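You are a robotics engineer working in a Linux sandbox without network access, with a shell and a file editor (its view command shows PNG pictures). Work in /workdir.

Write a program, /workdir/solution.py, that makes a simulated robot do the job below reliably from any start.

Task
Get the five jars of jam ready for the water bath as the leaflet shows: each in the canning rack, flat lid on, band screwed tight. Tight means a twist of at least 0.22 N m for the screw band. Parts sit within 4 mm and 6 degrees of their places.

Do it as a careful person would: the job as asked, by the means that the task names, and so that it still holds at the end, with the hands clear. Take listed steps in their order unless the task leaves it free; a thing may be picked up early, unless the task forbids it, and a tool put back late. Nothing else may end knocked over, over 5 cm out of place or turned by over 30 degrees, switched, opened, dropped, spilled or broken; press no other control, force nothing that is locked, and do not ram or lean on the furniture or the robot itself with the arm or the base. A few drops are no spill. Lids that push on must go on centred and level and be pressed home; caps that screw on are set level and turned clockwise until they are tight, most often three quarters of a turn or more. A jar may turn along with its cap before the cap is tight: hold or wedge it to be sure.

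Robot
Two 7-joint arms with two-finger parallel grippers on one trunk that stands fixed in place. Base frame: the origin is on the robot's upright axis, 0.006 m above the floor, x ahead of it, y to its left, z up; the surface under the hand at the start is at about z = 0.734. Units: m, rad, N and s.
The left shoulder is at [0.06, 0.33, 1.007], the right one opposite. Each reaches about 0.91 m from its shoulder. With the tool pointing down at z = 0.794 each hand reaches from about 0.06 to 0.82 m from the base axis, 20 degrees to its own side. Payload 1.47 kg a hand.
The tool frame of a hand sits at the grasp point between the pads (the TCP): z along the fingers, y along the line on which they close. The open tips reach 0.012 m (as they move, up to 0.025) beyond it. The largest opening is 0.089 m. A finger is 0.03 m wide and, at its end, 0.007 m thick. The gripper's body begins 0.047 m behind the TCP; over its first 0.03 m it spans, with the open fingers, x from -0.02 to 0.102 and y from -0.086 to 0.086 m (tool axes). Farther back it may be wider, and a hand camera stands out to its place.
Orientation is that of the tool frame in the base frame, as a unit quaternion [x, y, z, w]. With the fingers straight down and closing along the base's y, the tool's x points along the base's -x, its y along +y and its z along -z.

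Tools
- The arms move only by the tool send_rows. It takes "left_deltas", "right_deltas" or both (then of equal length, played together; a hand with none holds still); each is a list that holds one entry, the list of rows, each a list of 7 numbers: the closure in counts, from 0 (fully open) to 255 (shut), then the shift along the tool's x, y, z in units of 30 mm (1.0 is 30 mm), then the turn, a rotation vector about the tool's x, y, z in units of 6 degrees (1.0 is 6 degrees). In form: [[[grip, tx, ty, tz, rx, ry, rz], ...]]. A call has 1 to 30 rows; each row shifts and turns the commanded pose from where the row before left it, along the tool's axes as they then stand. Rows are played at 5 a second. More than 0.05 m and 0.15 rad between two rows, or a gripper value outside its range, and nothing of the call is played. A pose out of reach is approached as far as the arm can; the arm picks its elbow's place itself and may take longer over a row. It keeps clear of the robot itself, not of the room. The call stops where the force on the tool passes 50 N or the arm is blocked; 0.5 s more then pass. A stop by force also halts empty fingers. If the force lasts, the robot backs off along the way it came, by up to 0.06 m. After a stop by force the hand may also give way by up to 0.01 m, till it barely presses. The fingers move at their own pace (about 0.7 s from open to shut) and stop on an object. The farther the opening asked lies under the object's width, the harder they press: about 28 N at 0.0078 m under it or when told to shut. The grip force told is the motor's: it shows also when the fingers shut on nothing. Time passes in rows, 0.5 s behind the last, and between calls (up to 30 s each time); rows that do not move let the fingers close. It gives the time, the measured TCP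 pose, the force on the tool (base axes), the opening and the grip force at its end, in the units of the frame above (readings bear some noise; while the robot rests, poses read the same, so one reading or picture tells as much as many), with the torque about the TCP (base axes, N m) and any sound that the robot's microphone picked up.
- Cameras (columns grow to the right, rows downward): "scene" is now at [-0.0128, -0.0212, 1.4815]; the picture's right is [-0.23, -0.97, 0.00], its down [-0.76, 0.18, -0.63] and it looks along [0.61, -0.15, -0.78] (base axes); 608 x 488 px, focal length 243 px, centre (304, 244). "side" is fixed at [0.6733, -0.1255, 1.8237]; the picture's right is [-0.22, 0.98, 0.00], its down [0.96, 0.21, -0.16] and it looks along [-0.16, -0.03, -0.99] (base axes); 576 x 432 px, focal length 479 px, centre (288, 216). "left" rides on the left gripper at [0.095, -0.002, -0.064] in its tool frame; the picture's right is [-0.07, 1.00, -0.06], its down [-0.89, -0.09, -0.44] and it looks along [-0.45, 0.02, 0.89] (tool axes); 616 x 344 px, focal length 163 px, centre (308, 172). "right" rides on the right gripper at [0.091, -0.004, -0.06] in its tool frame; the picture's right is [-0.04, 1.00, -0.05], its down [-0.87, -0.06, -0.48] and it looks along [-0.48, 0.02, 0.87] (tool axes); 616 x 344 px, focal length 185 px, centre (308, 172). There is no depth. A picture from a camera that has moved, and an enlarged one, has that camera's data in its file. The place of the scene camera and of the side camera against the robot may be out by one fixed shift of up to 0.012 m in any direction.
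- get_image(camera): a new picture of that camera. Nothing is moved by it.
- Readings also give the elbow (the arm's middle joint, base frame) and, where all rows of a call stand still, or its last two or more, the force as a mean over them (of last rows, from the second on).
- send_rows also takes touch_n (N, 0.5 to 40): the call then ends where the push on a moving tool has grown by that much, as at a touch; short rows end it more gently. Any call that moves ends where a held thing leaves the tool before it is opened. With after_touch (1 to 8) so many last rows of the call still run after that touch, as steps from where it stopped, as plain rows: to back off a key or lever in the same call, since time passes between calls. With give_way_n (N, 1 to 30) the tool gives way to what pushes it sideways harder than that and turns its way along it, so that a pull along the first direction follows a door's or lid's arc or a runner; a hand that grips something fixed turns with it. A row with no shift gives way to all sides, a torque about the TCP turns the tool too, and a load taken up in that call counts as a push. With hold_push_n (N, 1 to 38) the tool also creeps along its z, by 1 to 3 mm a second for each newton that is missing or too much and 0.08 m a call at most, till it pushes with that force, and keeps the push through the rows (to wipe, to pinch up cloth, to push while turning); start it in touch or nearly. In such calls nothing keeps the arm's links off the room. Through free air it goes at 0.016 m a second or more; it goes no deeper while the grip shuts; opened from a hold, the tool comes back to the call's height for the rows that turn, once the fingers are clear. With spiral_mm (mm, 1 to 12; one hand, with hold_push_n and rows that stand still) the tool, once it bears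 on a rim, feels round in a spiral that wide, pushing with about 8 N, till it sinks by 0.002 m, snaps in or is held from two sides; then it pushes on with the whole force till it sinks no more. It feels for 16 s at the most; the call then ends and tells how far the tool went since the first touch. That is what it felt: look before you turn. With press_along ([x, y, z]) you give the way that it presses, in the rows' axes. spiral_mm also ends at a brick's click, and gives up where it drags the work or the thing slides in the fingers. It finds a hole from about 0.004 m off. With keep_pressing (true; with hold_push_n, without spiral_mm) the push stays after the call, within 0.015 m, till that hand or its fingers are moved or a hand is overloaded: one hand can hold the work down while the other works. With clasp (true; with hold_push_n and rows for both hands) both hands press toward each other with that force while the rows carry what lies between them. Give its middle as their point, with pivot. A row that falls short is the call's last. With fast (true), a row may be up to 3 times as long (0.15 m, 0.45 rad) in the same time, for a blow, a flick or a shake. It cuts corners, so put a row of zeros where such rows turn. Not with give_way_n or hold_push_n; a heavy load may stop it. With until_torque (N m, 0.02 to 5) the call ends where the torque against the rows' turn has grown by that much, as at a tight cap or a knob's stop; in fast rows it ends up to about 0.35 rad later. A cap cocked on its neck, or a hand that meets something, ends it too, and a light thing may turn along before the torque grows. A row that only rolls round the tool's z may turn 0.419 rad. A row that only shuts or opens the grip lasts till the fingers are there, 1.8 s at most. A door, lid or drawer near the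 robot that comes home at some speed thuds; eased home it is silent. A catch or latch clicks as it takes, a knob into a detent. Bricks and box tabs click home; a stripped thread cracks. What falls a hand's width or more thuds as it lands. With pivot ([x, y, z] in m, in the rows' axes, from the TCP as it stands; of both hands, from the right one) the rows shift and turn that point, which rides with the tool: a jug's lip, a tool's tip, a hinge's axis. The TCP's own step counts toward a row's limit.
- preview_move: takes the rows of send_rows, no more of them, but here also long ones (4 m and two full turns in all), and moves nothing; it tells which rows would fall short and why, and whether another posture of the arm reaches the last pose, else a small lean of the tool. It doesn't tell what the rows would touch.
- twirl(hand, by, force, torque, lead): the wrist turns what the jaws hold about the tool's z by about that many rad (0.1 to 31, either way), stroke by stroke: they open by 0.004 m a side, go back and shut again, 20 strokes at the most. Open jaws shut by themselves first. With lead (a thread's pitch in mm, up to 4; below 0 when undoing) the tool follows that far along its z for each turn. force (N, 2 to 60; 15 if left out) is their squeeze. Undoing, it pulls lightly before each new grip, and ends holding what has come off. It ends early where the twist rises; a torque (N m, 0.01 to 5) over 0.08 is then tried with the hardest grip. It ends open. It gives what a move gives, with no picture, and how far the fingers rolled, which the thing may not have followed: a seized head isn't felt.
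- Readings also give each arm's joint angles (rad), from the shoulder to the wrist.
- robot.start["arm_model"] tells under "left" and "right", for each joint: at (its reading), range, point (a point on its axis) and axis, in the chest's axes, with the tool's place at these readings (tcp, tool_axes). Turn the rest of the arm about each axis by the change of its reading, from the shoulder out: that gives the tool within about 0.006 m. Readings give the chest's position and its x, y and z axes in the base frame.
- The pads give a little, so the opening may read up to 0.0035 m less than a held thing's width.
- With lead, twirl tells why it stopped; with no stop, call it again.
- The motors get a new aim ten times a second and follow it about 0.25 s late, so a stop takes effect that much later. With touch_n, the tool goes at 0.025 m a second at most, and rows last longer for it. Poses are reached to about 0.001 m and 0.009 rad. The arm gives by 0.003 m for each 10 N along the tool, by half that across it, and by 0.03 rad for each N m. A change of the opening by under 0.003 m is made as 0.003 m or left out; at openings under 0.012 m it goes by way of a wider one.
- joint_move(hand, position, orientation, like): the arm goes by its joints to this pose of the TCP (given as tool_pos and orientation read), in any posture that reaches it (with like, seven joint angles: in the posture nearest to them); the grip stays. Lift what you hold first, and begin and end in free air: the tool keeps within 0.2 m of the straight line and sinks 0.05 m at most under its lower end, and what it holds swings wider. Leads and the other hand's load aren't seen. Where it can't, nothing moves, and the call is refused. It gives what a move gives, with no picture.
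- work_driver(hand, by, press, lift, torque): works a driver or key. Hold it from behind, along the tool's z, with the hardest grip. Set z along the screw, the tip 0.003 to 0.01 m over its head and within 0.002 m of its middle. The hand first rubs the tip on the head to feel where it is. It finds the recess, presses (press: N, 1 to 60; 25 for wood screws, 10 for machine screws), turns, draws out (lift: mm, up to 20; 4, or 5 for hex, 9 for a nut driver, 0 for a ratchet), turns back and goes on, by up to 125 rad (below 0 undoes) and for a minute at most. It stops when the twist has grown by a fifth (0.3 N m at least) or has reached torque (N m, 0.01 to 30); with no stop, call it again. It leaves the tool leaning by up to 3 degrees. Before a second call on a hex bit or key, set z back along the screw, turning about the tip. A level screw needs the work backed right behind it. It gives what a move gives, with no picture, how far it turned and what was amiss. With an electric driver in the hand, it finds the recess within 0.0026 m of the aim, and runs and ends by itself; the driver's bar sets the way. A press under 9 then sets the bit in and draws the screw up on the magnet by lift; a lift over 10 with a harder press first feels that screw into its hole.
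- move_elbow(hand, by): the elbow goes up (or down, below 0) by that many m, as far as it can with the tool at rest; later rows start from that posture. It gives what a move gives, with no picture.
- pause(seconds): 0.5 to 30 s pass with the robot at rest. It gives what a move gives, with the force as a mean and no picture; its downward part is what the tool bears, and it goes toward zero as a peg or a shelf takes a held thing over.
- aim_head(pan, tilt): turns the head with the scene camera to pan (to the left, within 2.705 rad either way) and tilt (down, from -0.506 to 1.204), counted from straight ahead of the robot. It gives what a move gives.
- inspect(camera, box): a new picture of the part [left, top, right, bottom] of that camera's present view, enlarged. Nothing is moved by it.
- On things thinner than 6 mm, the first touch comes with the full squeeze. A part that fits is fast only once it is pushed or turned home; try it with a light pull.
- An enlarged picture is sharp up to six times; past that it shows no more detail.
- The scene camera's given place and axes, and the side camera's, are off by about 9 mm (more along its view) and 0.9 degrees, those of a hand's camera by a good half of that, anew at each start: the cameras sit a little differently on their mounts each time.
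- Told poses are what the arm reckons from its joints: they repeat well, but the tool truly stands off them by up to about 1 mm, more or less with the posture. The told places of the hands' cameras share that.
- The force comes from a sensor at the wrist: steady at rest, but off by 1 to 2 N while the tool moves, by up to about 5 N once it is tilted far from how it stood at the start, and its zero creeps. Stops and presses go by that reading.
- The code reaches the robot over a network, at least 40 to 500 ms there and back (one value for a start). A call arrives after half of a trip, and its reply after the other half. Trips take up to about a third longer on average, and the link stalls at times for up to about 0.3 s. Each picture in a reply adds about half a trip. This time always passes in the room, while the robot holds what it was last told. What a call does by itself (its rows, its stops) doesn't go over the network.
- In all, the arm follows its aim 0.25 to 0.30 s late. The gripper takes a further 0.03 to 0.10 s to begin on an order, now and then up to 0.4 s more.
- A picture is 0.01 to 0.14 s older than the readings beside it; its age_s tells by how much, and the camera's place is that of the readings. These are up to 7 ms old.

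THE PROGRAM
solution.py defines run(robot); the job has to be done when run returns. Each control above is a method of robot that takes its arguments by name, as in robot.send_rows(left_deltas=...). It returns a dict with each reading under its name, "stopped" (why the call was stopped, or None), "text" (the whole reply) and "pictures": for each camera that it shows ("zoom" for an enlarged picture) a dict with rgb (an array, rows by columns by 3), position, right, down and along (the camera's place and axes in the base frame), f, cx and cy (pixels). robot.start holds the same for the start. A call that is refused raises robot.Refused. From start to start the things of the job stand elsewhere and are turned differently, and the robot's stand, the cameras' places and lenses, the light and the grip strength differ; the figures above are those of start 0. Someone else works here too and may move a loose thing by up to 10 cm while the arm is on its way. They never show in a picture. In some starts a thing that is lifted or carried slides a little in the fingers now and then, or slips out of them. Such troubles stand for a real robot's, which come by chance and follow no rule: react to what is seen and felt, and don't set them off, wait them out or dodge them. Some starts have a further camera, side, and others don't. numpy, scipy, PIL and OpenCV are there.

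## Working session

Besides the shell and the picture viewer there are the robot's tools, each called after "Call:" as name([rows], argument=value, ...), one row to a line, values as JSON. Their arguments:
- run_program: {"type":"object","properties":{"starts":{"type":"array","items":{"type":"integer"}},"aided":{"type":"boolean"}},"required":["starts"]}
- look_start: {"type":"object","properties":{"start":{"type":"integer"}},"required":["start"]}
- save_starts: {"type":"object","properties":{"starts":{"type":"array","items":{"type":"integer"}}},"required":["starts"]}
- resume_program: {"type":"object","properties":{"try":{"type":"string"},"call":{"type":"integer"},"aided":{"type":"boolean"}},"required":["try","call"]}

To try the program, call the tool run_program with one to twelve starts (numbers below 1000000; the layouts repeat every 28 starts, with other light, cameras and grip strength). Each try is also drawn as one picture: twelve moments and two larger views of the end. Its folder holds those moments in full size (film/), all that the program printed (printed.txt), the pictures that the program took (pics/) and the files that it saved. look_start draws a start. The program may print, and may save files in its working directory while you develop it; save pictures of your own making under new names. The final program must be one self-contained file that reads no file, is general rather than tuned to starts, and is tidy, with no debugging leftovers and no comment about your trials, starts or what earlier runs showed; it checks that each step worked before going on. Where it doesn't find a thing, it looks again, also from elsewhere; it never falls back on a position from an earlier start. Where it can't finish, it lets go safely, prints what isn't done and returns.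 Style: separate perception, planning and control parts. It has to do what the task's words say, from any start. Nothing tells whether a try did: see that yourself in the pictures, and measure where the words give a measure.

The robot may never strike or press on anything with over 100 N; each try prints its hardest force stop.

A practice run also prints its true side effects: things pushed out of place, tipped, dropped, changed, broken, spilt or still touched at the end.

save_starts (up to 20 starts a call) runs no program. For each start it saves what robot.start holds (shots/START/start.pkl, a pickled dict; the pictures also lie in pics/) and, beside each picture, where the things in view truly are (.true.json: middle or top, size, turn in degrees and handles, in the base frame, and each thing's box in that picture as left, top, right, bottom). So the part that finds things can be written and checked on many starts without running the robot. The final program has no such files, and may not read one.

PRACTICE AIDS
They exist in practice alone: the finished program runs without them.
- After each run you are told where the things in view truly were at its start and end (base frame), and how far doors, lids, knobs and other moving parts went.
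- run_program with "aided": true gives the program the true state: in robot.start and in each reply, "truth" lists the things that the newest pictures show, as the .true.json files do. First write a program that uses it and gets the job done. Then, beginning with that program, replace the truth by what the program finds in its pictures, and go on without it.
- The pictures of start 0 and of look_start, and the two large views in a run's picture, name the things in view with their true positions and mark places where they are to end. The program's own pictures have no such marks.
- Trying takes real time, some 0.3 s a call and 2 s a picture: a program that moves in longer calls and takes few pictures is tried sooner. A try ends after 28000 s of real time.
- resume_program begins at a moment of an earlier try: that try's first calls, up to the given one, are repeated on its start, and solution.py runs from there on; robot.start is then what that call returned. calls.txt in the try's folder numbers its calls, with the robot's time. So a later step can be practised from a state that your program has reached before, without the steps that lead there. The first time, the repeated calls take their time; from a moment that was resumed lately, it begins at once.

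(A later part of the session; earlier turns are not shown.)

```bash
cd /workdir; for d in runs/032*; do echo $d; grep ' X' $d/trace.txt | cut -c4-170; done
```

```text
runs/032_start0
X slide 3.7 True N 26 band [ 0. -0.] t0 rack [0.596, -0.201]
X 0 -0.009 0.012 plain T 30 34 r -1 | push T 34 40 r 0 | wedge T 27 35 r 4 | band [-1.  2.] t1 rack [0.596, -0.2] back 4
X 1 0.007 0.016 plain T 33 30 r 5 | push T 22 35 r 4 | wedge T 32 39 r 5 | band [-1.  2.] t0 rack [0.595, -0.2] back 4
X 2 -0.011 0.01 plain T 31 30 r 5 | push T 23 35 r 6 | wedge T 29 28 r 6 | band [-2.  1.] t1 rack [0.595, -0.199] back 5
X 3 0 0.022 plain T 35 36 r 6 | push T 43 43 r 6 | wedge T 32 28 r 6 | band [-2.  1.] t0 rack [0.595, -0.199] back 6
X slide 4.1 True N 32 band [ 1. -0.] t0 rack [0.594, -0.199]
X 0 0.007 0.016 plain T 37 45 r 6 | push T 23 51 r 7 | wedge T 25 31 r 7 | band [-1. -0.] t0 rack [0.594, -0.2] back 0
X 1 -0.011 0.01 plain T 18 31 r 5 | push T 38 25 r 6 | wedge T 26 40 r 8 | band [-1.  1.] t0 rack [0.593, -0.2] back 6
X 2 0 0.022 plain T 23 40 r 7 | push T 38 21 r 7 | wedge T 36 30 r 7 | band [-2.  1.] t0 rack [0.593, -0.201] back 7
X 3 -0.009 0.012 plain T 29 32 r 7 | push T 44 45 r 8 | wedge T 21 19 r 7 | band [-2.  1.] t0 rack [0.593, -0.202] back 7
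X slide 0.6 True N 32 band [ 1. -1.] t0 rack [0.592, -0.202]
X 0 0 0.022 plain T 43 18 r 0 | push T 43 26 r 0 | wedge T 37 55 r 9 | band [-2.  0.] t0 rack [0.594, -0.202] back 9
X 1 -0.009 0.012 plain T 38 35 r 10 | push T 32 17 r 9 | wedge T 35 30 r 9 | band [-3.  1.] t0 rack [0.595, -0.201] back 10
X 2 0.007 0.016 plain T 41 45 r 10 | push T 28 40 r 9 | wedge T 31 28 r 9 | band [-3.  2.] t0 rack [0.596, -0.201] back 10
X 3 -0.011 0.01 plain T 31 40 r 10 | push T 31 17 r 9 | wedge T 43 36 r 10 | band [-5.  1.] t0 rack [0.596, -0.2] back 10
runs/032_start1
X slide 4.4 True N 31 band [1. 0.] t0 rack [0.592, 0.036]
X 0 -0.009 0.012 plain T 12 33 r 1 | push T 20 14 r 5 | wedge T 35 22 r 6 | band [0. 0.] t1 rack [0.592, 0.036] back 6
X 1 0.007 0.016 plain T 29 28 r 7 | push T 22 14 r 6 | wedge T 19 16 r 7 | band [-1.  0.] t0 rack [0.591, 0.035] back -2
X 2 -0.011 0.01 plain T 21 17 r 4 | push T 32 33 r 6 | wedge T 15 18 r 6 | band [-1.  1.] t0 rack [0.591, 0.035] back 6
X 3 0 0.022 plain T 30 40 r 6 | push T 20 28 r 6 | wedge T 15 20 r 6 | band [-2.  1.] t0 rack [0.59, 0.035] back 5
X slide 0.3 True N 32 band [1. 0.] t0 rack [0.59, 0.035]
X 0 0.007 0.016 plain T 26 13 r 5 | push T 33 22 r 6 | wedge T 24 33 r 8 | band [-2.  0.] t0 rack [0.591, 0.035] back 8
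X 1 -0.011 0.01 plain T 26 30 r 8 | push T 25 8 r 8 | wedge T 22 22 r 8 | band [-3.  1.] t0 rack [0.592, 0.035] back 8
X 2 0 0.022 plain T 26 37 r 9 | push T 19 12 r 8 | wedge T 22 25 r 8 | band [-3.  2.] t0 rack [0.593, 0.035] back 8
X 3 -0.009 0.012 plain T 24 18 r 8 | push T 19 6 r 8 | wedge T 28 23 r 8 | band [-5.  2.] t0 rack [0.594, 0.036] back 5
X slide 0.3 True N 32 band [-0.  0.] t0 rack [0.594, 0.036]
X 0 0.007 0.016 plain T 35 34 r 0 | push T 17 25 r 0 | wedge T 19 26 r 0 | band [-0.  0.] t0 rack [0.595, 0.036] back 0
X 1 -0.011 0.01 plain T 32 28 r 5 | push T 33 45 r 7 | wedge T 6 40 r 7 | band [-1.  2.] t0 rack [0.596, 0.035] back 7
X slide 0.2 True N 30 band [1. 0.] t0 rack [0.596, 0.035]
X 0 0 0.022 plain T 15 8 r 1 | push T 21 17 r 1 | wedge T 5 12 r 1 | band [-1.  1.] t0 rack [0.597, 0.035] back 0
X 1 -0.009 0.012 plain T 36 27 r 0 | push T 10 39 r 1 | wedge T 3 33 r 1 | band [-1.  2.] t0 rack [0.598, 0.035] back 1
X 2 0.007 0.016 plain T 23 17 r 1 | push T 27 23 r 1 | wedge T 16 22 r 1 | band [-3.  2.] t0 rack [0.599, 0.034] back 1
X 3 -0.011 0.01 plain T 23 32 r 0 | push T 18 28 r 1 | wedge T 5 20 r 1 | band [-5.  4.] t0 rack [0.6, 0.034] back 0
runs/032_start12
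X slide 4.2 True N 29 band [-0.  0.] t1 rack [0.507, -0.208]
X 0 0.007 0.016 plain T 25 27 r 5 | push T 20 18 r 6 | wedge T 21 19 r 6 | band [-0.  0.] t0 rack [0.507, -0.207] back -1
X 1 -0.011 0.01 plain T 21 10 r 1 | push T 28 21 r 7 | wedge T 28 37 r 8 | band [-2.  1.] t0 rack [0.507, -0.207] back 2
X 2 0 0.022 plain T 32 37 r 3 | push T 24 7 r 5 | wedge T 21 19 r 6 | band [-2.  1.] t0 rack [0.507, -0.207] back 1
X 3 -0.009 0.012 plain T 22 20 r 1 | push T 30 39 r 1 | wedge T 10 15 r 5 | band [-3.  2.] t0 rack [0.506, -0.206] back -2
X slide 3.0 True N 30 band [ 0. -0.] t0 rack [0.506, -0.206]
X 0 -0.009 0.012 plain T 28 22 r 1 | push T 20 25 r 0 | wedge T 23 22 r 0 | band [-1. -0.] t0 rack [0.507, -0.206] back 0
X 1 0.007 0.016 plain T 37 26 r 5 | push T 45 49 r 7 | wedge T 16 51 r 8 | band [-1.  2.] t0 rack [0.508, -0.205] back 7
X 2 -0.011 0.01 plain T 27 27 r 8 | push T 21 13 r 8 | wedge T 27 22 r 8 | band [-2.  0.] t0 rack [0.509, -0.205] back 6
X 3 0 0.022 plain T 39 43 r 7 | push T 15 25 r 7 | wedge T 23 36 r 7 | band [-3.  2.] t0 rack [0.51, -0.204] back -1
X slide 1.2 True N 28 band [0. 0.] t0 rack [0.509, -0.204]
X 0 -0.009 0.012 plain T 16 35 r -1 | push T 27 18 r 3 | wedge T 37 36 r 5 | band [1. 1.] t1 rack [0.509, -0.204] back 6
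X 1 0.007 0.016 plain T 32 28 r 6 | push T 21 29 r 5 | wedge T 27 26 r 6 | band [1. 1.] t0 rack [0.509, -0.203] back 6
X 2 -0.011 0.01 plain T 29 23 r 6 | push T 43 44 r 6 | wedge T 24 31 r 6 | band [-1.  2.] t0 rack [0.508, -0.203] back 6
X 3 0 0.022 plain T 36 39 r 6 | push T 23 27 r 6 | wedge T 22 7 r 6 | band [-2.  2.] t0 rack [0.508, -0.202] back 5
runs/032_start17
X slide 4.1 True N 30 band [-0.  2.] t0 rack [0.55, 0.087]
X 0 0.007 0.016 plain T 39 31 r 0 | push T 26 17 r 1 | wedge T 35 30 r 5 | band [-2.  2.] t0 rack [0.55, 0.087] back -1
X 1 -0.011 0.01 plain T 29 20 r 0 | push T 6 24 r 0 | wedge T 22 10 r 0 | band [-2.  2.] t0 rack [0.55, 0.086] back 0
X 2 0 0.022 plain T 35 36 r 0 | push T 7 49 r 0 | wedge T 24 15 r 0 | band [-3.  3.] t0 rack [0.549, 0.086] back -1
X 3 -0.009 0.012 plain T 33 31 r -1 | push T 28 33 r 0 | wedge T 15 17 r 3 | band [-4.  3.] t0 rack [0.549, 0.085] back -2
X slide 5.0 True N 31 band [-1.  2.] t0 rack [0.548, 0.085]
X 0 -0.011 0.01 plain T 25 29 r 3 | push T 9 27 r 4 | wedge T 28 17 r 4 | band [-2.  2.] t0 rack [0.548, 0.085] back -1
X 1 0 0.022 plain T 27 24 r -1 | push T 26 21 r -1 | wedge T 14 15 r 4 | band [-3.  3.] t0 rack [0.547, 0.085] back -1
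X 2 -0.009 0.012 plain T 27 30 r 4 | push T 13 38 r 4 | wedge T 30 17 r 5 | band [-3.  3.] t0 rack [0.547, 0.084] back -1
X 3 0.007 0.016 plain T 21 32 r 3 | push T 29 18 r 4 | wedge T 18 6 r 5 | band [-3.  4.] t0 rack [0.546, 0.084] back 5
X slide 0.8 True N 32 band [-1. -0.] t1 rack [0.546, 0.084]
X 0 -0.009 0.012 plain T 29 32 r 6 | push T 9 44 r 7 | wedge T 27 39 r 7 | band [-3. -1.] t0 rack [0.547, 0.084] back 0
X 1 0.007 0.016 plain T 34 41 r 0 | push T 19 35 r 1 | wedge T 24 23 r 5 | band [-2.  1.] t0 rack [0.548, 0.084] back -3
X 2 -0.011 0.01 plain T 22 9 r -1 | push T 30 36 r 6 | wedge T 11 52 r 7 | band [-4.  2.] t0 rack [0.549, 0.085] back 1
X 3 0 0.022 plain T 40 45 r 7 | push T 17 24 r 6 | wedge T 26 26 r 7 | band [-4.  3.] t0 rack [0.55, 0.085] back -2
runs/032_start4
X slide 4.5 True N 28 band [ 1. -0.] t1 rack [0.545, -0.187]
X 0 0 0.022 plain T 39 40 r 0 | push T 16 29 r 3 | wedge T 26 22 r 4 | band [ 1. -0.] t0 rack [0.545, -0.187] back -2
X 1 -0.009 0.012 plain T 27 11 r 3 | push T 28 29 r 5 | wedge T 35 42 r 6 | band [ 1. -0.] t1 rack [0.545, -0.187] back 6
X 2 0.007 0.016 plain T 42 47 r 6 | push T 29 18 r 7 | wedge T 28 14 r 6 | band [-0.  1.] t0 rack [0.544, -0.186] back 6
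X 3 -0.011 0.01 plain T 19 32 r 6 | push T 30 32 r 6 | wedge T 23 28 r 6 | band [-1.  1.] t0 rack [0.544, -0.186] back 6
X slide 0.4 True N 30 band [1. 0.] t0 rack [0.544, -0.186]
X 0 -0.009 0.012 plain T 34 38 r 0 | push T 19 40 r 6 | wedge T 28 36 r 5 | band [-2.  0.] t0 rack [0.545, -0.186] back -1
X 1 0.007 0.016 plain T 18 38 r 5 | push T 30 29 r 6 | wedge T 32 33 r 6 | band [-2.  1.] t0 rack [0.546, -0.185] back -2
X 2 -0.011 0.01 plain T 26 22 r 4 | push T 28 20 r 4 | wedge T 34 23 r 4 | band [-2.  2.] t0 rack [0.547, -0.184] back -2
X 3 0 0.022 plain T 18 50 r 0 | push T 25 15 r 3 | wedge T 33 26 r 4 | band [-3.  2.] t0 rack [0.547, -0.184] back -1
X slide 5.0 True N 27 band [-0.  1.] t0 rack [0.546, -0.183]
X 0 -0.011 0.01 plain T 25 42 r 5 | push T 34 27 r 5 | wedge T 35 38 r 5 | band [-0.  2.] t0 rack [0.546, -0.183] back 6
X 1 0 0.022 plain T 37 36 r 7 | push T 28 51 r 7 | wedge T 26 38 r 7 | band [-1.  1.] t0 rack [0.546, -0.182] back 1
X 2 -0.009 0.012 plain T 32 39 r 5 | push T 22 25 r 5 | wedge T 29 24 r 5 | band [-2.  1.] t0 rack [0.546, -0.181] back 5
X 3 0.007 0.016 plain T 40 47 r 5 | push T 13 47 r 7 | wedge T 26 28 r 6 | band [-3.  1.] t0 rack [0.546, -0.18] back 6
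runs/032_start6
X slide 0.4 True N 32 band [0. 1.] t0 rack [0.643, -0.006]
X 0 -0.011 0.01 plain T 25 34 r 4 | push T 22 21 r 4 | wedge T 27 23 r 4 | band [-3.  2.] t0 rack [0.643, -0.006] back -2
X 1 0 0.022 plain T 9 44 r 0 | push T 21 33 r -1 | wedge T 26 30 r -1 | band [-4.  1.] t0 rack [0.644, -0.005] back -1
X 2 -0.009 0.012 plain T 21 10 r 0 | push T 25 20 r -1 | wedge T 38 30 r 3 | band [-5.  2.] t0 rack [0.645, -0.005] back -2
X 3 0.007 0.016 plain T 21 22 r -1 | push T 16 11 r 3 | wedge T 40 35 r 4 | band [-6.  3.] t0 rack [0.645, -0.004] back -2
X slide 0.5 True N 32 band [ 0. -0.] t0 rack [0.645, -0.004]
X 0 0 0.022 plain T 17 49 r 0 | push T 21 39 r 1 | wedge T 14 35 r 0 | band [-1.  0.] t0 rack [0.646, -0.005] back 1
X 1 -0.009 0.012 plain T 24 37 r 0 | push T 16 27 r 1 | wedge T 5 11 r 2 | band [-2.  1.] t0 rack [0.647, -0.005] back 2
X 2 0.007 0.016 plain T 36 34 r 5 | push T 45 40 r 6 | wedge T -3 35 r 7 | band [-4.  1.] t0 rack [0.647, -0.006] back -1
X 3 -0.011 0.01 plain T 41 42 r 0 | push T 21 31 r -1 | wedge T 5 18 r 0 | band [-4.  2.] t0 rack [0.648, -0.006] back 0
X slide 1.0 True N 30 band [ 1. -0.] t0 rack [0.648, -0.006]
X 0 0 0.022 plain T 42 42 r 1 | push T 24 30 r 0 | wedge T 26 26 r 4 | band [-0.  1.] t0 rack [0.648, -0.006] back 0
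X 1 -0.009 0.012 plain T 29 24 r 1 | push T 41 43 r 1 | wedge T 20 24 r 4 | band [-0.  1.] t0 rack [0.648, -0.005] back -2
X 2 0.007 0.016 plain T 32 36 r 6 | push T 37 41 r 6 | wedge T 21 28 r 7 | band [-0.  1.] t0 rack [0.647, -0.005] back 5
X 3 -0.011 0.01 plain T 39 39 r 6 | push T 12 25 r 5 | wedge T 22 16 r 6 | band [-1.  2.] t0 rack [0.647, -0.005] back 5
```

```bash
cd /workdir && cat tr.sh; ./tr.sh 032_start0 14 | cut -c1-250; grep -A12 TROUBLE runs/032_start0/trace.txt | cut -c1-330
```

```text
#!/bin/bash
# tr.sh RUN [lines before] [max troubles]
grep -B${2:-2} -m${3:-20} TROUBLE runs/$1/trace.txt | sed -e "s/{'touch_n': \([0-9.]*\)}/tn\1/; s/; the commanded pose is now the measured one//; s/  */ /g; s/, / /g" | cut -c1-250
== POINT 42 serve_next ('jar',) real 96
#43 t73 r pick>grip 1 [0.3303 -0.3803 1.1204] F [0.0 0.0 -0.3] T [-0.01 -0.02 -0.01] R [0. 0.] o 0.0721 0.0 q [-0.2 -0.7 -0. 2.2 -0. 1.6 -0.7] 
#44 t75 r pick>locate>visit>travel>go joint_move [0.4433 -0.0951 0.9028] F [-0.2 0.4 -0.7] T [-0.05 -0.04 -0.01] R [-0. 0.1] o 0.0721 0.0 q [ 0.5 0. 0.1 2.2 -0. 0.9 0.2] 
#46 t77 r pick>locate>travel>go joint_move [0.4433 -0.0953 0.9028] F [-0.2 0.3 -0.4] T [-0.05 -0.05 -0.01] R [0.1 0.1] o 0.0721 0.0 q [ 0.5 0. 0.1 2.2 0. 0.9 -0.7] 
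 #47 fit pick>locate jar [444.6 -95.8 796.8] moved [ 1. -0.5 -2.2] tilt 0.3 score 0.69 jar | ERR [ 0.8 -0.7 -1.5] tilt 0 yaw -56 jar -56.0
#48 t80 r pick>travel>go joint_move [0.4444 -0.0953 0.9029] F [-0.3 0.3 -0.4] T [-0.05 -0.05 -0.01] R [0.1 0.1] o 0.0721 0.0 q [ 0.5 0. 0.1 2.2 0. 0.9 -0.7] 
#49 t83 r pick>approach>feel 14 tn4.0 [0.4447 -0.096 0.8371] F [0.2 0.4 -0.3] T [-0.05 0.02 -0.01] R [0.1 0.5] o 0.0721 0.1 q [ 0.5 0.1 0.1 2.3 -0. 0.7 -0.7] 
 #50 fit pick>check>look jar [444.5 -95.3 797.2] moved [-0.1 0.5 0.4] tilt 0.4 score 0.73 jar | ERR [ 0.7 -0.2 -1.1] tilt 0 yaw -56 jar -56.0
#51 t85 r pick>settle>move 2 [0.4441 -0.0944 0.8373] F [0.3 0.2 -0.6] T [-0.02 0.03 -0.01] R [0.2 0.5] o 0.0721 0.1 q [ 0.5 0.1 0.1 2.3 -0. 0.7 -0.7] 
#52 t86 r pick>settle>move 2 [0.4447 -0.096 0.8374] F [0.2 0.3 -0.7] T [-0.05 0.01 -0.01] R [ 0.6 -0.1] o 0.0721 0.2 q [ 0.5 0.1 0.1 2.3 -0. 0.7 -0.7] 
#53 t90 r pick>feel 17 tn3.0 [0.4441 -0.0958 0.7871] F [-0.2 0.6 -0.6] T [-0.08 -0.02 0.0] R [0.1 0.3] o 0.0721 0.0 q [ 0.6 0.2 -0. 2.3 -0. 0.6 -0.7] 
 #54 fit pick>check>look jar [444.5 -95.2 797.7] moved [-0. 0.1 0.5] tilt 0.5 score 0.56 None | ERR [ 0.7 -0.3 -0.6] tilt 0 yaw -56 jar -56.0
#55 t93 r pick>grip 1 [0.4443 -0.0958 0.7876] F [-0.1 0.2 0.2] T [-0.02 0.0 -0.01] R [0.1 0.4] o 0.054 27.5 q [ 0.6 0.2 -0. 2.3 -0. 0.6 -0.7] 
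#56 t95 r pick>rise>move 9 [0.4452 -0.096 0.8727] F [0.2 0.4 -0.4] T [-0.05 0.02 -0.01] R [0.2 0.5] o 0.0 20.2 q [ 0.5 0.1 0. 2.3 -0. 0.8 -0.7] STOP:stopped in row 6 (right hand): the held thing left the tool [('heard' 'thud')]
!! TROUBLE #56 stopped in row 6 (right hand): the held thing left the tool
!! TROUBLE #56 stopped in row 6 (right hand): the held thing left the tool; the commanded pose is now the measured one
#57 t96 r let_go>grip 1  [0.4451, -0.0959, 0.8728] F [0.0, 0.2, -0.3] T [-0.03, -0.02, -0.01] R [0.1 0.5] o 0.01 0.0 q [ 0.5  0.1  0.   2.3 -0.   0.8 -0.7]   
#58 t98 r let_go>park>rise>move 4  [0.4447, -0.0963, 0.9027] F [0.4, 0.1, -0.4] T [-0.01, 0.05, -0.02] R [0.1 0.5] o 0.01 0.1 q [ 0.5  0.   0.   2.2 -0.   0.9 -0.7]   
#59 t100 r let_go>park>travel>go joint_move  [0.3309, -0.3794, 1.1198] F [0.3, 0.3, -0.4] T [-0.04, 0.04, -0.01] R [ 0.1 -0.1] o 0.01 0.1 q [-0.2 -0.7 -0.   2.2 -0.   1.6 -0.7]   
== POINT 59 traced_survey ('jar',) real 126
   #60 rack [ 596.6 -200.9  739.9] moved [-0.2 -0.2  0. ] dyaw -0.0 s 1.000 | ERR [ 0.6  0.1 -1.1] 0.1
   #63 fit survey>gather jar [631.4   2.6 803.5] moved [-4.  -0.2  2.1] tilt 0.7 score 0.63 jar | ERR [ 2.  -0.4 -2.8] tilt 0 yaw -155 jar -155.0
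   #64 fit survey>gather jar [603.3 114.  802.9] moved [-2.9 -0.7  1.5] tilt 0.5 score 0.62 jar | ERR [ 3.1 -0.1 -3.3] tilt 0 yaw -48 jar -48.0
   #65 fit survey>gather jar [716.8 101.3 804.4] moved [-4.2 -1.1  3. ] tilt 1.1 score 0.64 jar | ERR [ 1.2  0.4 -1.9] tilt 0 yaw 56 jar 56.0
   #66 fit survey>gather jar [790.2 158.2 802.6] moved [-2.9 -0.7  1.2] tilt 11.8 score 0.52 jar | ERR [-2.3 -0.2  1. ] tilt 10 yaw 74 jar 74.0
#77 t190 l survey>further_views>visit>travel>go joint_move  [0.6057, -0.1164, 0.9026] F [-0.2, 0.0, 0.1] T [0.01, -0.04, 0.01] R [11.5  0. ] o 0.0888 0.0 q [ 0.7  0.7  0.   1.2 -0.   1.   0. ]   
#79 t221 l survey>further_views>visit>travel>go joint_move  [0.6452, 0.1629, 0.9031] F [-0.3, 0.2, 0.0] T [-0.02, -0.05, 0.0] R [11.3 -0.1] o 0.0888 0.0 q [ 0.3  0.4  0.   1.8 -0.   0.8  0. ]   
#81 t246 l survey>further_views>visit>travel>go joint_move  [0.4295, 0.1243, 0.9028] F [-0.4, 0.0, 0.2] T [0.01, -0.05, 0.01] R [11.8 -0.1] o 0.0888 0.0 q [ 0.5 -0.2  0.   2.5  0.   0.6  0. ]   
```

```bash
cd /workdir; grep -H "TROUBLE" runs/0[123]*/trace.txt | sed 's/runs\///; s/\/trace.txt//' | cut -c1-150 | grep -v "blocked\|no clear way"; ls runs | cut -c1-3 | uniq -c | tr '\n' ' '
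```

```text
014_start1:!! TROUBLE #64 the jar isn't where it should be
014_start1:!! TROUBLE #84 the jar isn't where it should be
014_start1:!! TROUBLE #111 the jar isn't where it should be
014_start1:!! TROUBLE #137 the jar isn't where it should be
014_start1:!! TROUBLE #174 the jar isn't where it should be
014_start1:!! TROUBLE #205 the jar doesn't go down to its place
015_start1:!! TROUBLE #138 the jar doesn't sit well
015_start1:!! TROUBLE #213 the lid isn't where it should be
015_start1:!! TROUBLE #286 the right hand fell short
015_start1:!! TROUBLE #316 the lid isn't where it should be
015_start1:!! TROUBLE #343 the lid isn't where it should be
015_start1:!! TROUBLE #369 the lid isn't where it should be
015_start1:!! TROUBLE #395 the lid isn't where it should be
015_start2:!! TROUBLE #142 the jar doesn't sit well
015_start2:!! TROUBLE #392 the right hand fell short
015_start2:!! TROUBLE #406 the band isn't where it should be
015_start2:!! TROUBLE #469 the lid isn't where it should be
015_start2:!! TROUBLE #494 the lid isn't where it should be
015_start2:!! TROUBLE #518 the lid isn't where it should be
015_start2:!! TROUBLE #542 the lid isn't where it should be
015_start2:!! TROUBLE #564 the band isn't where it should be
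015_start3:!! TROUBLE #548 the band doesn't sit well
015_start3:!! TROUBLE #662 the band doesn't sit well
015_start4:!! TROUBLE #8 the left hand fell short
015_start4:!! TROUBLE #15 the left hand fell short
015_start4:!! TROUBLE #22 the left hand fell short
015_start4:!! TROUBLE #23 the rack couldn't be located
016_start3:!! TROUBLE #256 stopped in row 4 (left hand): the force on the tool passed its limit at 76 N (the readings are from after the stop); the co
016_start5:!! TROUBLE #200 the band isn't where it should be
017_start3:!! TROUBLE #300 stopped in row 7 (left hand): the held thing left the tool; the commanded pose is now the measured one
018_start0:!! TROUBLE #114 the jar doesn't go down to its place
018_start10:!! TROUBLE #148 the jar isn't where it should be
018_start10:!! TROUBLE #155 no hand can bring a jar to the rack
018_start10:!! TROUBLE #160 no hand can bring a jar to the rack
018_start10:!! TROUBLE #165 no hand can bring a jar to the rack
018_start10:!! TROUBLE #170 no hand can bring a jar to the rack
018_start10:!! TROUBLE #175 no hand can bring a jar to the rack
018_start10:!! TROUBLE #180 no hand can bring a jar to the rack
018_start12:!! TROUBLE #8 it found no way there; nothing moved
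018_start12:!! TROUBLE #15 it found no way there; nothing moved
018_start12:!! TROUBLE #22 it found no way there; nothing moved
018_start12:!! TROUBLE #23 the rack couldn't be located
018_start13:!! TROUBLE #71 the jar doesn't sit well
018_start13:!! TROUBLE #185 the right hand has no room at the jar
018_start13:!! TROUBLE #682 stopped in row 4 (left hand): the force on the tool passed its limit at 73 N (the readings are from after the stop); the c
018_start15:!! TROUBLE #154 the left hand has no room at the jar
018_start15:!! TROUBLE #168 the left hand has no room at the jar
018_start15:!! TROUBLE #176 the left hand has no room at the jar
018_start15:!! TROUBLE #552 it found no way there; nothing moved
018_start2:!! TROUBLE #55 stopped (left hand): the held thing left the tool; the commanded pose is now the measured one
018_start2:!! TROUBLE #190 no further jar is to be found
018_start2:!! TROUBLE #217 no further jar is to be found
018_start2:!! TROUBLE #244 no further jar is to be found
018_start2:!! TROUBLE #271 no further jar is to be found
018_start2:!! TROUBLE #298 no further jar is to be found
018_start2:!! TROUBLE #325 no further jar is to be found
018_start2:!! TROUBLE #455 the band doesn't go over the jar's neck
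018_start2:!! TROUBLE #510 the band isn't where it should be
018_start6:!! TROUBLE #148 the jar isn't where it should be
018_start6:!! TROUBLE #268 the fingers didn't shut on the lid
018_start6:!! TROUBLE #311 the fingers didn't shut on the lid
018_start6:!! TROUBLE #329 the fingers didn't shut on the lid
018_start6:!! TROUBLE #347 the fingers didn't shut on the lid
018_start6:!! TROUBLE #373 the right hand met something on its way
018_start6:!! TROUBLE #396 the fingers didn't shut on the lid
018_start6:!! TROUBLE #406 the right hand has no room at the lid
018_start8:!! TROUBLE #212 stopped in row 4 (left hand): the held thing left the tool; the commanded pose is now the measured one
018_start9:!! TROUBLE #451 the band doesn't go over the jar's neck
018_start9:!! TROUBLE #486 the band doesn't go over the jar's neck
018_start9:!! TROUBLE #519 the band doesn't go over the jar's neck
021_start14:!! TROUBLE #139 stopped in row 5 (right hand): the held thing left the tool; the commanded pose is now the measured one
021_start16:!! TROUBLE #221 stopped in row 5 (right hand): the held thing left the tool; the commanded pose is now the measured one
021_start3:!! TROUBLE #161 the rack isn't where it was
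021_start4:!! TROUBLE #156 the jar isn't where it should be
021_start6:!! TROUBLE #81 stopped in row 6 (left hand): the held thing left the tool; the commanded pose is now the measured one
024_start0:!! TROUBLE #81 stopped in row 6 (right hand): the held thing left the tool; the commanded pose is now the measured one
024_start0:!! TROUBLE #556 stopped in row 11 (left hand): the force on the tool passed its limit at 98 N (the readings are from after the stop); the c
024_start0:!! TROUBLE #808 the band doesn't sit well
024_start0:!! TROUBLE #1091 the band doesn't sit well
024_start0:!! TROUBLE #1120 the right hand met something on its way
024_start0:!! TROUBLE #1187 the band doesn't go down to its place
024_start0:!! TROUBLE #1254 the band doesn't go down to its place
024_start0:!! TROUBLE #1322 the band doesn't go down to its place
024_start0:!! TROUBLE #1391 the band doesn't go down to its place
024_start0:!! TROUBLE #1459 the band doesn't go down to its place
024_start0:!! TROUBLE #1528 the band doesn't go down to its place
024_start0:!! TROUBLE #1594 the band doesn't go down to its place
024_start0:!! TROUBLE #1661 the band doesn't go down to its place
024_start1:!! TROUBLE #748 the band doesn't sit well
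024_start1:!! TROUBLE #1034 the band doesn't sit well
024_start1:!! TROUBLE #1321 the band doesn't sit well
024_start17:!! TROUBLE #733 the band doesn't sit well
024_start6:!! TROUBLE #171 the band isn't where it should be
025_start13:!! TROUBLE #858 the band isn't where it should be
027_start13:!! TROUBLE #833 slid off
028_start13:!! TROUBLE #1227 stopped in row 4 (left hand): the held thing left the tool; the commanded pose is now the measured one
030_start13:!! TROUBLE #1120 the band doesn't sit well
030_start13:!! TROUBLE #1284 the band doesn't sit well
030_start13:!! TROUBLE #1456 the band doesn't sit well
031_start12:!! TROUBLE #47 the jar isn't where it should be
032_start0:!! TROUBLE #56 stopped in row 6 (right hand): the held thing left the tool; the commanded pose is now the measured one
032_start1:!! TROUBLE #273 the band isn't where it should be
032_start1:!! TROUBLE #867 the right hand met something on its way
032_start17:!! TROUBLE #269 the band isn't where it should be
032_start4:!! TROUBLE #221 the band isn't where it should be
032_start6:!! TROUBLE #266 the band isn't where it should be
      1 002       1 004       1 005       1 006       1 007       1 008       1 009       1 010       1 011       3 012       4 013       1 014       4 015       3 016       1 017      12 018       1 019       1 020      12 021       1 022       1 023       5 024       1 025       1 026       1 027       1 028       1 029       1 030       8 031       6 032 
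```

```bash
cd /workdir && ./tr.sh 032_start1 6 | cut -c1-250; sed -n 50,60p runs/032_start0/calls.txt | cut -c1-400; ls runs/032_start0/pics | sed -n 20,60p | tr '\n' ' '
```

```text
#267 t470 l pick>locate>visit>travel>go joint_move [0.5118 0.5003 0.9172] F [0.0 0.0 -0.4] T [-0.02 0.03 0.0] R [-2.9 5.4] o 0.0724 0.2 q [-0.4 0.2 0.1 2. -0. 1.1 -1. ] 
#269 t472 l pick>locate>travel>go joint_move [0.5118 0.5001 0.9161] F [0.0 0.1 -0.5] T [-0.04 0.02 0.01] R [2.3 5.6] o 0.0724 0.1 q [-0.4 0.2 0. 2. -0. 1.1 -1.9] 
 #270 fit pick>locate band [512.8 504.6 760.4] moved [ 1.8 4.7 -4.4] tilt 0.3 score 0.90 band | ERR [-0.2 -0.4 0.2] tilt 0 yaw -97 jar -161.0
#271 t475 l pick>travel>go joint_move [0.5122 0.5047 0.9161] F [0.2 -0.2 -0.2] T [0.01 0.04 0.02] R [ 0.2 -0.1] o 0.0724 0.1 q [-0.4 0.1 0. 2.1 0. 1. -1.9] 
#272 t480 l pick>approach>feel 24 tn4.0 [0.5133 0.5037 0.801] F [0.2 0.0 -0.2] T [-0.02 0.04 0.01] R [ 0.2 -0.1] o 0.0724 0.0 q [-0.4 0.3 0. 2.2 -0. 0.7 -1.9] 
 #273 fit pick>check>look band [511.8 551.7 760.4] moved [-1. 47. -0.] tilt 34.9 score 0.85 lid | ERR [56.1 -1.5 1.5] tilt 0 yaw -95 jar -161.0
!! TROUBLE #273 the band isn't where it should be
--
#862 t1439 r tighten>move 6 [0.5443 -0.0242 0.867] F [-0.2 -0.1 0.4] T [-0.04 -0.03 -0.02] R [65.8 0. ] o 0.0227 0.0 q [ 0. 0.7 0.2 1.7 1.1 1.3 -2.3] 
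#863 t1440 r tighten>move 3 [0.5577 -0.0593 0.8606] F [-0.3 0.0 0.5] T [-0.06 -0.05 -0.02] R [65.7 0.1] o 0.0227 0.1 q [-0. 0.7 0.2 1.7 1. 1.3 -2.3] 
#864 t1442 r tighten>move 6 [0.5778 -0.116 0.9221] F [0.0 0.2 0.4] T [-0.06 -0.03 0.01] R [66.4 -0.1] o 0.0227 0.0 q [-0.1 0.6 0.2 1.6 1. 1.5 -2.3] 
#865 t1445 r tighten>park>travel>go joint_move [0.3299 -0.3804 1.1205] F [-0.6 -0.3 0.0] T [0.03 -0.09 0.0] R [ 0.1 -0.1] o 0.0227 0.1 q [-0.2 -0.7 -0. 2.2 -0. 1.6 -0.7] 
#866 t1446 l tighten>rise>move 3 [0.5357 0.0024 0.8567] F [-0.2 -0.3 -0.7] T [-0.04 -0.09 0.07] R [-22.8 0.2] o 0.0641 0.1 q [0.5 0.3 0.1 2.1 0.4 0.4 2.2] 
#867 t1448 l tighten>move 5 [0.5114 0.0173 0.9163] F [-0.1 -0.4 -0.7] T [-0.01 -0.06 0.06] R [-23. -0.] o 0.0641 0.1 q [0.5 0.1 0. 2.2 0.4 0.5 2.3] 
!! TROUBLE #867 the right hand met something on its way
50 83.4 s inspect
51 85.2 s send_rows
52 86.3 s send_rows
53 90.5 s send_rows
54 90.7 s inspect
55 93.1 s send_rows
56 95.1 s send_rows
57 96.2 s send_rows
58 97.8 s send_rows
59 100.4 s joint_move
60 100.6 s inspect
012_zoom.png 016_zoom.json 016_zoom.png 019_zoom.json 019_zoom.png 022_zoom.json 022_zoom.png 026_zoom.json 026_zoom.png 029_zoom.json 029_zoom.png 033_zoom.json 033_zoom.png 037_zoom.json 037_zoom.png 039_zoom.json 039_zoom.png 042_zoom.json 042_zoom.png 043_zoom.json 043_zoom.png 044_scene.json 044_scene.png 045_zoom.json 045_zoom.png 046_zoom.json 046_zoom.png 047_zoom.json 047_zoom.png 048_zoom.json 048_zoom.png 049_zoom.json 049_zoom.png 050_zoom.json 050_zoom.png 052_zoom.json 052_zoom.png 056_zoom.json 056_zoom.png 058_zoom.json 058_zoom.png 
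```

```bash
cd /workdir && grep -n "TOUCH" runs/032_start1/trace.txt | tail -22 | cut -c1-200 | head -16; grep -B8 -A2 "^#860 " runs/032_start1/trace.txt | cut -c1-260; for r in 017_start3 018_start2 018_start8 021_start14 021_start16 021_start6 024_start0; do echo == $r; grep -B4 -A0 -m1 "TROUBLE.*left the tool" runs/$r/trace.txt | cut -c1-135; grep -A30 -m1 "TROUBLE.*left the tool" runs/$r/trace.txt | grep -m1 " survey \[" | cut -c1-420; done
```

```text
599:#630 t1088 l tighten>feel 7 {'touch_n': 3.0} [0.5441, 0.0997, 0.8423] F [0.1, 0.2, -0.2] T [-0.15, 0.07, 0.03] R [65.8 -0.2] o 0.0104 0.1 q [-0.1  0.7  0.1  1.8  1.   1.4 -2.4]  STOP:stopped in ro
638:#672 t1150 l tighten>feel 10 {'touch_n': 3.0} [0.5402, 0.0884, 0.8424] F [0.0, 0.1, -0.7] T [-0.25, 0.07, 0.02] R [66.2  0.3] o 0.0223 0.0 q [-0.1  0.7  0.2  1.8  1.   1.4 -2.4]  STOP:stopped in r
639:#673 t1151 l tighten>feel 7 {'touch_n': 3.0} [0.5398, 0.0886, 0.8424] F [0.2, -0.1, -0.1] T [-0.19, 0.08, 0.02] R [66.1 -0.2] o 0.0223 0.0 q [-0.1  0.7  0.2  1.8  1.   1.4 -2.4]  STOP:stopped in r
676:#713 t1209 l tighten>feel 10 {'touch_n': 3.0} [0.5427, 0.0972, 0.8424] F [-0.2, -0.1, -0.5] T [-0.17, 0.07, 0.04] R [66.1 -0. ] o 0.0119 0.2 q [-0.1  0.7  0.2  1.8  1.   1.4 -2.4]  STOP:stopped in
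677:#714 t1210 l tighten>feel 7 {'touch_n': 3.0} [0.5427, 0.0972, 0.8424] F [-0.3, 0.0, -0.5] T [-0.17, 0.06, 0.05] R [66.1  0.1] o 0.0119 0.1 q [-0.1  0.7  0.2  1.8  1.   1.4 -2.4]  STOP:stopped in r
734:#774 t1310 l tighten>feel 9 {'touch_n': 4.0} [0.5353, -0.0002, 0.826] F [-0.7, -0.7, -0.3] T [0.0, -0.08, 0.07] R [-23.2  -0.3] o 0.0547 27.6 q [0.5 0.4 0.1 2.1 0.5 0.3 2.2]  STOP:stopped in row 5
735:#775 t1312 l tighten>feel 8 {'touch_n': 4.0} [0.535, -0.0003, 0.826] F [-1.1, -0.3, -0.6] T [-0.06, -0.04, 0.07] R [-23.3   0.1] o 0.0547 27.8 q [0.5 0.4 0.1 2.1 0.5 0.3 2.2]  STOP:stopped in row 
741:#781 t1321 r tighten>feel 10 {'touch_n': 3.0} [0.5418, -0.0151, 0.8425] F [-0.3, 0.4, 1.1] T [-0.08, -0.05, -0.04] R [66. -0.] o 0.0158 0.0 q [ 0.1  0.7  0.2  1.7  1.1  1.3 -2.4]  STOP:stopped in 
742:#782 t1322 r tighten>feel 7 {'touch_n': 3.0} [0.5418, -0.0151, 0.8425] F [-0.2, 0.3, 1.2] T [-0.08, -0.05, -0.02] R [65.9 -0.1] o 0.0158 0.1 q [ 0.1  0.7  0.2  1.7  1.1  1.3 -2.4]  STOP:stopped in
779:#822 t1379 r tighten>feel 10 {'touch_n': 3.0} [0.5474, -0.0316, 0.8425] F [-0.1, 0.0, 0.7] T [-0.02, -0.01, -0.01] R [65.9 -0.1] o 0.0097 0.0 q [ 0.   0.7  0.2  1.7  1.1  1.3 -2.4]  STOP:stopped i
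780:#823 t1381 r tighten>feel 7 {'touch_n': 3.0} [0.5474, -0.0317, 0.8425] F [-0.2, 0.1, 0.8] T [-0.01, 0.0, -0.01] R [65.9 -0.1] o 0.0097 0.1 q [ 0.   0.7  0.2  1.7  1.1  1.3 -2.4]  STOP:stopped in r
814:#860 t1435 r tighten>approach>feel 3 {'touch_n': 4.0} [0.5458, -0.024, 0.8487] F [1.3, 0.7, 0.1] T [-0.04, -0.06, -0.04] R [65.8  0.2] o 0.0223 0.1 q [ 0.   0.7  0.2  1.7  1.1  1.3 -2.4]  STOP:sto
837:#882 t1481 l tighten>feel 9 {'touch_n': 4.0} [0.5367, 0.0011, 0.8258] F [-0.5, -0.5, -0.4] T [-0.06, -0.08, 0.05] R [-30.3  -0.4] o 0.0551 27.5 q [0.4 0.4 0.2 2.1 0.8 0.2 1.9]  STOP:stopped in row
838:#883 t1482 l tighten>feel 8 {'touch_n': 4.0} [0.5367, 0.0012, 0.8258] F [-0.8, -0.8, -0.2] T [-0.05, -0.05, 0.05] R [-30.3  -0.4] o 0.0551 27.5 q [0.4 0.4 0.2 2.1 0.8 0.2 1.9]  STOP:stopped in row
842:#887 t1488 r tighten>feel 10 {'touch_n': 3.0} [0.5467, -0.0219, 0.8424] F [-0.3, -0.1, 0.8] T [0.0, -0.05, -0.04] R [66.1 -0.1] o 0.0227 0.0 q [ 0.1  0.7  0.2  1.7  1.1  1.3 -2.4]  STOP:stopped in
843:#888 t1490 r tighten>feel 7 {'touch_n': 3.0} [0.5467, -0.0219, 0.8424] F [-0.3, -0.3, 1.1] T [-0.02, -0.04, -0.03] R [66.1 -0.1] o 0.0227 0.1 q [ 0.1  0.7  0.2  1.7  1.1  1.3 -2.4]  STOP:stopped i
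#852 t1424 l tighten>grip 1  [0.5379, 0.0022, 0.8269] F [1.4, 1.8, -0.8] T [-0.06, -0.03, 0.08] R [-22.8   0.2] o 0.0547 28.2 q [0.4 0.4 0.2 2.1 0.5 0.4 2. ] OTHER F [-3.9, 1.1, 33.8] T [0.45, 0.3, 0.07]  [('right_still pressing with', 32)]
#853 t1425 l tighten>swing 4  [0.5353, 0.0006, 0.8269] F [0.2, -1.6, -0.4] T [-0.09, -0.06, -0.2] R [-22.9   0.2] o 0.0547 28.0 q [0.5 0.4 0.1 2.1 0.5 0.4 2.2] OTHER F [-3.3, -0.2, 33.8] T [0.44, 0.26, 0.08]  [('right_still pressing with', 32)]
#854 t1427 r tighten 4 {'hold_push_n': np.float64(22.4)} [0.5487, -0.0345, 0.8416] F [1.6, 0.9, 24.4] T [0.37, 0.02, -0.12] R [65.  -0.1] o 0.0097 0.0 q [ 0.   0.7  0.2  1.7  1.1  1.3 -2.4]   [('right_still pressing with', 22.4)]
#855 t1428 r tighten 4 {'hold_push_n': np.float64(12.8)} [0.5482, -0.0343, 0.8419] F [3.2, -0.6, 14.8] T [0.19, -0.06, -0.12] R [64.6  0.1] o 0.0101 0.0 q [ 0.   0.7  0.2  1.7  1.1  1.3 -2.4]   [('right_still pressing with', 12.8)]
#856 t1430 r tighten 4 {'hold_push_n': np.float64(4.8)} [0.5466, -0.0332, 0.8421] F [2.0, -1.0, 7.1] T [0.02, -0.06, -0.07] R [65.5 -0.2] o 0.0097 0.0 q [ 0.   0.7  0.2  1.7  1.1  1.3 -2.4]   [('right_still pressing with', 4.8)]
#857 t1432 r tighten>move 4  [0.5434, -0.032, 0.848] F [-0.3, 0.1, 0.5] T [-0.06, -0.03, -0.04] R [65.5 -0.3] o 0.0097 0.1 q [ 0.   0.7  0.2  1.7  1.1  1.3 -2.4]   
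   X 1 -0.011 0.01 plain T 32 28 r 5 | push T 33 45 r 7 | wedge T 6 40 r 7 | band [-1.  2.] t0 rack [0.596, 0.035] back 7
#859 t1433 r tighten>grip 1  [0.5435, -0.032, 0.8478] F [-0.2, 0.1, 0.5] T [-0.06, -0.04, -0.02] R [65.7 -0.8] o 0.0227 0.0 q [ 0.   0.7  0.2  1.7  1.1  1.3 -2.4]   
#860 t1435 r tighten>approach>feel 3 {'touch_n': 4.0} [0.5458, -0.024, 0.8487] F [1.3, 0.7, 0.1] T [-0.04, -0.06, -0.04] R [65.8  0.2] o 0.0223 0.1 q [ 0.   0.7  0.2  1.7  1.1  1.3 -2.4]  STOP:stopped in row 3 (right hand): TOUCH; the commanded pose now lies o
#861 t1437 l tighten>grip 1  [0.5353, 0.0022, 0.8281] F [-0.3, -0.4, -0.4] T [0.0, -0.09, 0.07] R [-22.9   0.1] o 0.0641 0.0 q [0.5 0.4 0.1 2.1 0.5 0.4 2.2]   
#862 t1439 r tighten>move 6  [0.5443, -0.0242, 0.867] F [-0.2, -0.1, 0.4] T [-0.04, -0.03, -0.02] R [65.8  0. ] o 0.0227 0.0 q [ 0.   0.7  0.2  1.7  1.1  1.3 -2.3]   
== 017_start3
#297 t501 r tighten>swing 4  [0.5565, -0.1104, 0.8196] F [2.5, 0.5, 0.1] T [-0.06, -0.02, 0.22] R [-23.    0.1] o 0.0545 27.3 q [0.3 0.
#298 t502 r tighten>grip 1  [0.5569, -0.1103, 0.8201] F [-0.1, 0.8, 0.0] T [-0.08, -0.03, -0.03] R [-23.1   0. ] o 0.0637 0.0 q [0.3 0.
   REL way 1 0.01 0.04 0.32 0.25 [-38.0, 158.0, 163.0] rel 201.0 lid 5.0
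#300 t505 l tighten>ease_off 10 {'hold_push_n': 2.0} [0.5646, -0.089, 0.8357] F [-0.5, -0.3, 1.7] T [0.0, 0.01, -0.01] R [64.4  1.4] o 
!! TROUBLE #300 stopped in row 7 (left hand): the held thing left the tool; the commanded pose is now the measured one
== 018_start2
#52 t73 l pick>grip 1  [0.5868, 0.3132, 0.8081] F [-0.2, 0.3, 0.3] T [-0.06, -0.03, 0.0] R [0.2 0.2] o 0.054 27.4 q [ 0.   0.4  0.   2.
#53 t75 l pick>rise>move 9  [0.5865, 0.3134, 0.9174] F [-0.4, 0.5, -1.8] T [-0.08, -0.07, 0.0] R [0.2 0.2] o 0.054 27.9 q [ 0.   0.2  0
   #54 fit put>bring>check_held>check>look jar [586.5 313.3 926.3] moved [-0.3 -0.1 -0.3] tilt 0.3 score 0.55 jar | ERR [ 0.4  0.3 -1.3
#55 t77 l put>bring>travel>go joint_move  [0.5623, 0.0293, 0.9183] F [0.2, 0.5, 0.7] T [-0.06, 0.05, 0.0] R [-0.1 -0.2] o 0.0 17.1 q [ 
!! TROUBLE #55 stopped (left hand): the held thing left the tool; the commanded pose is now the measured one
   survey [('jar', 0.455, 0.077, 0, 0.71), ('jar', 0.706, 0.391, 1, 0.61), ('jar', 0.625, 0.136, 0, 0.65), ('band', 0.801, 0.308, 4, 0.86), ('band', 0.699, 0.513, 4, 0.83), ('band', 0.455, 0.204, 13, 0.83), ('jar', 0.443, -0.101, 0, 0.7), ('lid', 0.662, -0.219, 0, 0.92), ('lid', 0.475, -0.196, 1, 0.92), ('lid', 0.571, -0.21, 1, 0.92), ('lid', 0.554, -0.296, 1, 0.92), ('lid', 0.654, -0.305, 1, 0.9), ('band', 0.445, -0
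== 018_start8
#209 t373 l pick>feel 18 {'touch_n': 3.0} [0.6897, 0.3757, 0.7914] F [-0.6, -0.2, 0.1] T [0.0, -0.09, 0.01] R [-0.   0.3] o 0.0745 0.0 
   #210 fit pick>check>look jar [689.5 375.8 802.3] moved [ 0.3 -0.  -0. ] tilt 0.5 score 0.53 None | ERR [ 0.2  0.7 -1.3] tilt 0 yaw 1
#211 t376 l pick>grip 1  [0.6895, 0.3758, 0.7919] F [-0.1, -0.5, 0.2] T [0.06, 0.01, 0.01] R [-0.2  0.1] o 0.057 28.2 q [-0.1  0.7  0. 
#212 t378 l pick>rise>move 9  [0.6902, 0.3759, 0.847] F [-0.5, -0.4, 0.0] T [0.04, -0.06, 0.01] R [-0.2  0.3] o 0.0 22.6 q [-0.1  0.7  
!! TROUBLE #212 stopped in row 4 (left hand): the held thing left the tool; the commanded pose is now the measured one
   survey [('jar', 0.687, 0.373, 1, 0.56), ('band', 0.295, 0.178, 1, 0.86), ('band', 0.519, 0.519, 3, 0.75), ('band', 0.309, 0.449, 0, 0.69), ('lid', 0.535, -0.206, 3, 0.93), ('lid', 0.519, -0.115, 3, 0.92), ('lid', 0.439, -0.218, 2, 0.91), ('lid', 0.429, -0.123, 2, 0.91), ('lid', 0.337, -0.138, 2, 0.91), ('band', 0.532, -0.404, 4, 0.81), ('band', 0.576, -0.271, 2, 0.77)]
== 021_start14
#136 t220 r pick>feel 18 {'touch_n': 3.0} [0.4356, 0.186, 0.8008] F [-0.1, -0.1, 0.3] T [0.0, -0.01, -0.02] R [0. 0.] o 0.0752 0.0 q [ 
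   #137 fit pick>check>look jar [435.6 186.2 813.4] moved [0.1 0.1 0.3] tilt 0.4 score 0.52 jar | ERR [-0.2  1.1  0.6] tilt 0 yaw -57 j
#138 t222 r pick>grip 1  [0.4357, 0.1861, 0.8012] F [-0.2, -0.8, 0.9] T [0.02, 0.03, -0.01] R [0. 0.] o 0.0572 27.5 q [ 0.9  0.8  0.   
#139 t224 r pick>rise>move 9  [0.4359, 0.1863, 0.8618] F [0.1, -0.2, 0.0] T [0.01, 0.03, 0.0] R [ 0.  -0.2] o 0.0 22.5 q [ 0.9  0.7  0.
!! TROUBLE #139 stopped in row 5 (right hand): the held thing left the tool; the commanded pose is now the measured one
   survey [('jar', 0.415, 0.184, 14, 0.64), ('jar', 0.719, 0.219, 2, 0.61), ('band', 0.509, 0.453, 3, 0.85), ('band', 0.454, 0.273, 1, 0.81), ('band', 0.657, 0.352, 0, 0.8), ('lid', 0.514, -0.334, 1, 0.93), ('lid', 0.519, -0.249, 1, 0.93), ('lid', 0.604, -0.263, 1, 0.93), ('lid', 0.598, -0.337, 1, 0.93), ('lid', 0.43, -0.252, 1, 0.92), ('band', 0.414, -0.093, 1, 0.9), ('band', 0.542, -0.477, 13, 0.85)]
== 021_start16
#218 t355 r pick>feel 8 {'touch_n': 3.0} [0.5382, -0.3942, 0.7792] F [0.2, -0.3, -0.1] T [0.03, 0.02, 0.0] R [-1.7 -1.1] o 0.0685 0.1 q
   #219 fit pick>check>look lid [ 537.5 -393.7  761.7] moved [-0.1  0.3 -0.1] tilt 0.7 score 0.70 lid | ERR [ 0.5  0.3 -0.3] tilt 0 yaw
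#220 t357 r pick>grip 1  [0.5383, -0.3942, 0.7796] F [0.4, -0.1, 0.2] T [0.0, 0.06, -0.01] R [-1.7 -1.1] o 0.0508 28.0 q [-0.1  0.4 -0.
#221 t359 r pick>rise>move 10  [0.5384, -0.3943, 0.8456] F [0.0, -0.3, 0.0] T [0.03, -0.04, 0.0] R [-1.7 -1.1] o 0.0 18.9 q [-0.1  0.2 
!! TROUBLE #221 stopped in row 5 (right hand): the held thing left the tool; the commanded pose is now the measured one
   survey [('band', 0.335, 0.055, 2, 0.89), ('band', 0.617, 0.213, 1, 0.74), ('band', 0.428, 0.292, 0, 0.73), ('lid', 0.536, -0.392, 2, 0.92), ('lid', 0.451, -0.3, 1, 0.91), ('lid', 0.538, -0.305, 2, 0.91), ('lid', 0.359, -0.302, 2, 0.91), ('band', 0.538, -0.633, 5, 0.85), ('band', 0.334, -0.427, 1, 0.81)]
== 021_start6
#78 t123 l pick>feel 18 {'touch_n': 3.0} [0.6606, 0.2212, 0.812] F [-0.3, 0.4, 0.8] T [-0.05, -0.04, -0.02] R [ 0.4 -0.4] o 0.0772 0.0 
   #79 fit pick>check>look jar [659.9 221.6 825.6] moved [-0.1  0.1 -0.5] tilt 0.2 score 0.54 None | ERR [ 1.  -0.4 -0.4] tilt 0 yaw 10
#80 t126 l pick>grip 1  [0.6607, 0.221, 0.8123] F [0.0, 0.3, 0.5] T [-0.02, -0.07, -0.02] R [ 0.4 -0.4] o 0.0601 20.0 q [ 0.2  0.6  0. 
#81 t127 l pick>rise>move 9  [0.661, 0.2204, 0.8853] F [0.0, 0.7, 0.3] T [-0.09, 0.0, -0.01] R [ 0.5 -0.3] o 0.0 15.1 q [ 0.2  0.5  0. 
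!! TROUBLE #81 stopped in row 6 (left hand): the held thing left the tool; the commanded pose is now the measured one
   survey [('jar', 0.654, 0.226, 2, 0.63), ('jar', 0.479, 0.084, 0, 0.66), ('jar', 0.747, 0.28, 1, 0.54), ('band', 0.553, 0.501, 3, 0.84), ('band', 0.568, 0.2, 1, 0.76), ('band', 0.441, 0.301, 0, 0.75), ('jar', 0.465, -0.06, 0, 0.72), ('lid', 0.64, -0.22, 1, 0.92), ('lid', 0.554, -0.228, 1, 0.91), ('lid', 0.643, -0.314, 1, 0.91), ('lid', 0.731, -0.299, 1, 0.91), ('lid', 0.726, -0.212, 1, 0.91), ('band', 0.623, -0.455
== 024_start0
#78 t129 r pick>feel 17 {'touch_n': 3.0} [0.6289, 0.0027, 0.7971] F [0.2, 0.0, -0.2] T [0.0, 0.01, -0.02] R [0.2 0.5] o 0.0724 0.0 q [ 
   #79 fit pick>check>look jar [629.2   2.5 805.6] moved [-0.2 -0.3 -0.8] tilt 0.6 score 0.58 None | ERR [ 0.5 -0.4 -0.7] tilt 0 yaw -1
#80 t131 r pick>grip 1  [0.629, 0.0027, 0.7974] F [0.0, 0.2, -0.2] T [-0.08, -0.01, -0.02] R [0.2 0.5] o 0.0548 27.9 q [ 0.5  0.8  0.  
#81 t133 r pick>rise>move 9  [0.6286, 0.0015, 0.87] F [0.1, -0.3, -0.4] T [0.04, 0.01, -0.01] R [0.4 0.4] o 0.0 21.7 q [ 0.5  0.7  0.1 
!! TROUBLE #81 stopped in row 6 (right hand): the held thing left the tool; the commanded pose is now the measured one
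   survey [('jar', 0.627, 0.003, 1, 0.64), ('jar', 0.718, 0.101, 1, 0.63), ('jar', 0.604, 0.114, 1, 0.61), ('jar', 0.792, 0.158, 12, 0.49), ('band', 0.485, 0.086, 13, 0.88), ('band', 0.663, 0.221, 1, 0.8), ('band', 0.526, 0.21, 0, 0.75), ('lid', 0.541, -0.406, 1, 0.93), ('lid', 0.637, -0.497, 1, 0.93), ('lid', 0.539, -0.498, 1, 0.93), ('lid', 0.451, -0.412, 2, 0.92), ('lid', 0.642, -0.408, 1, 0.92), ('band', 0.427, -
```

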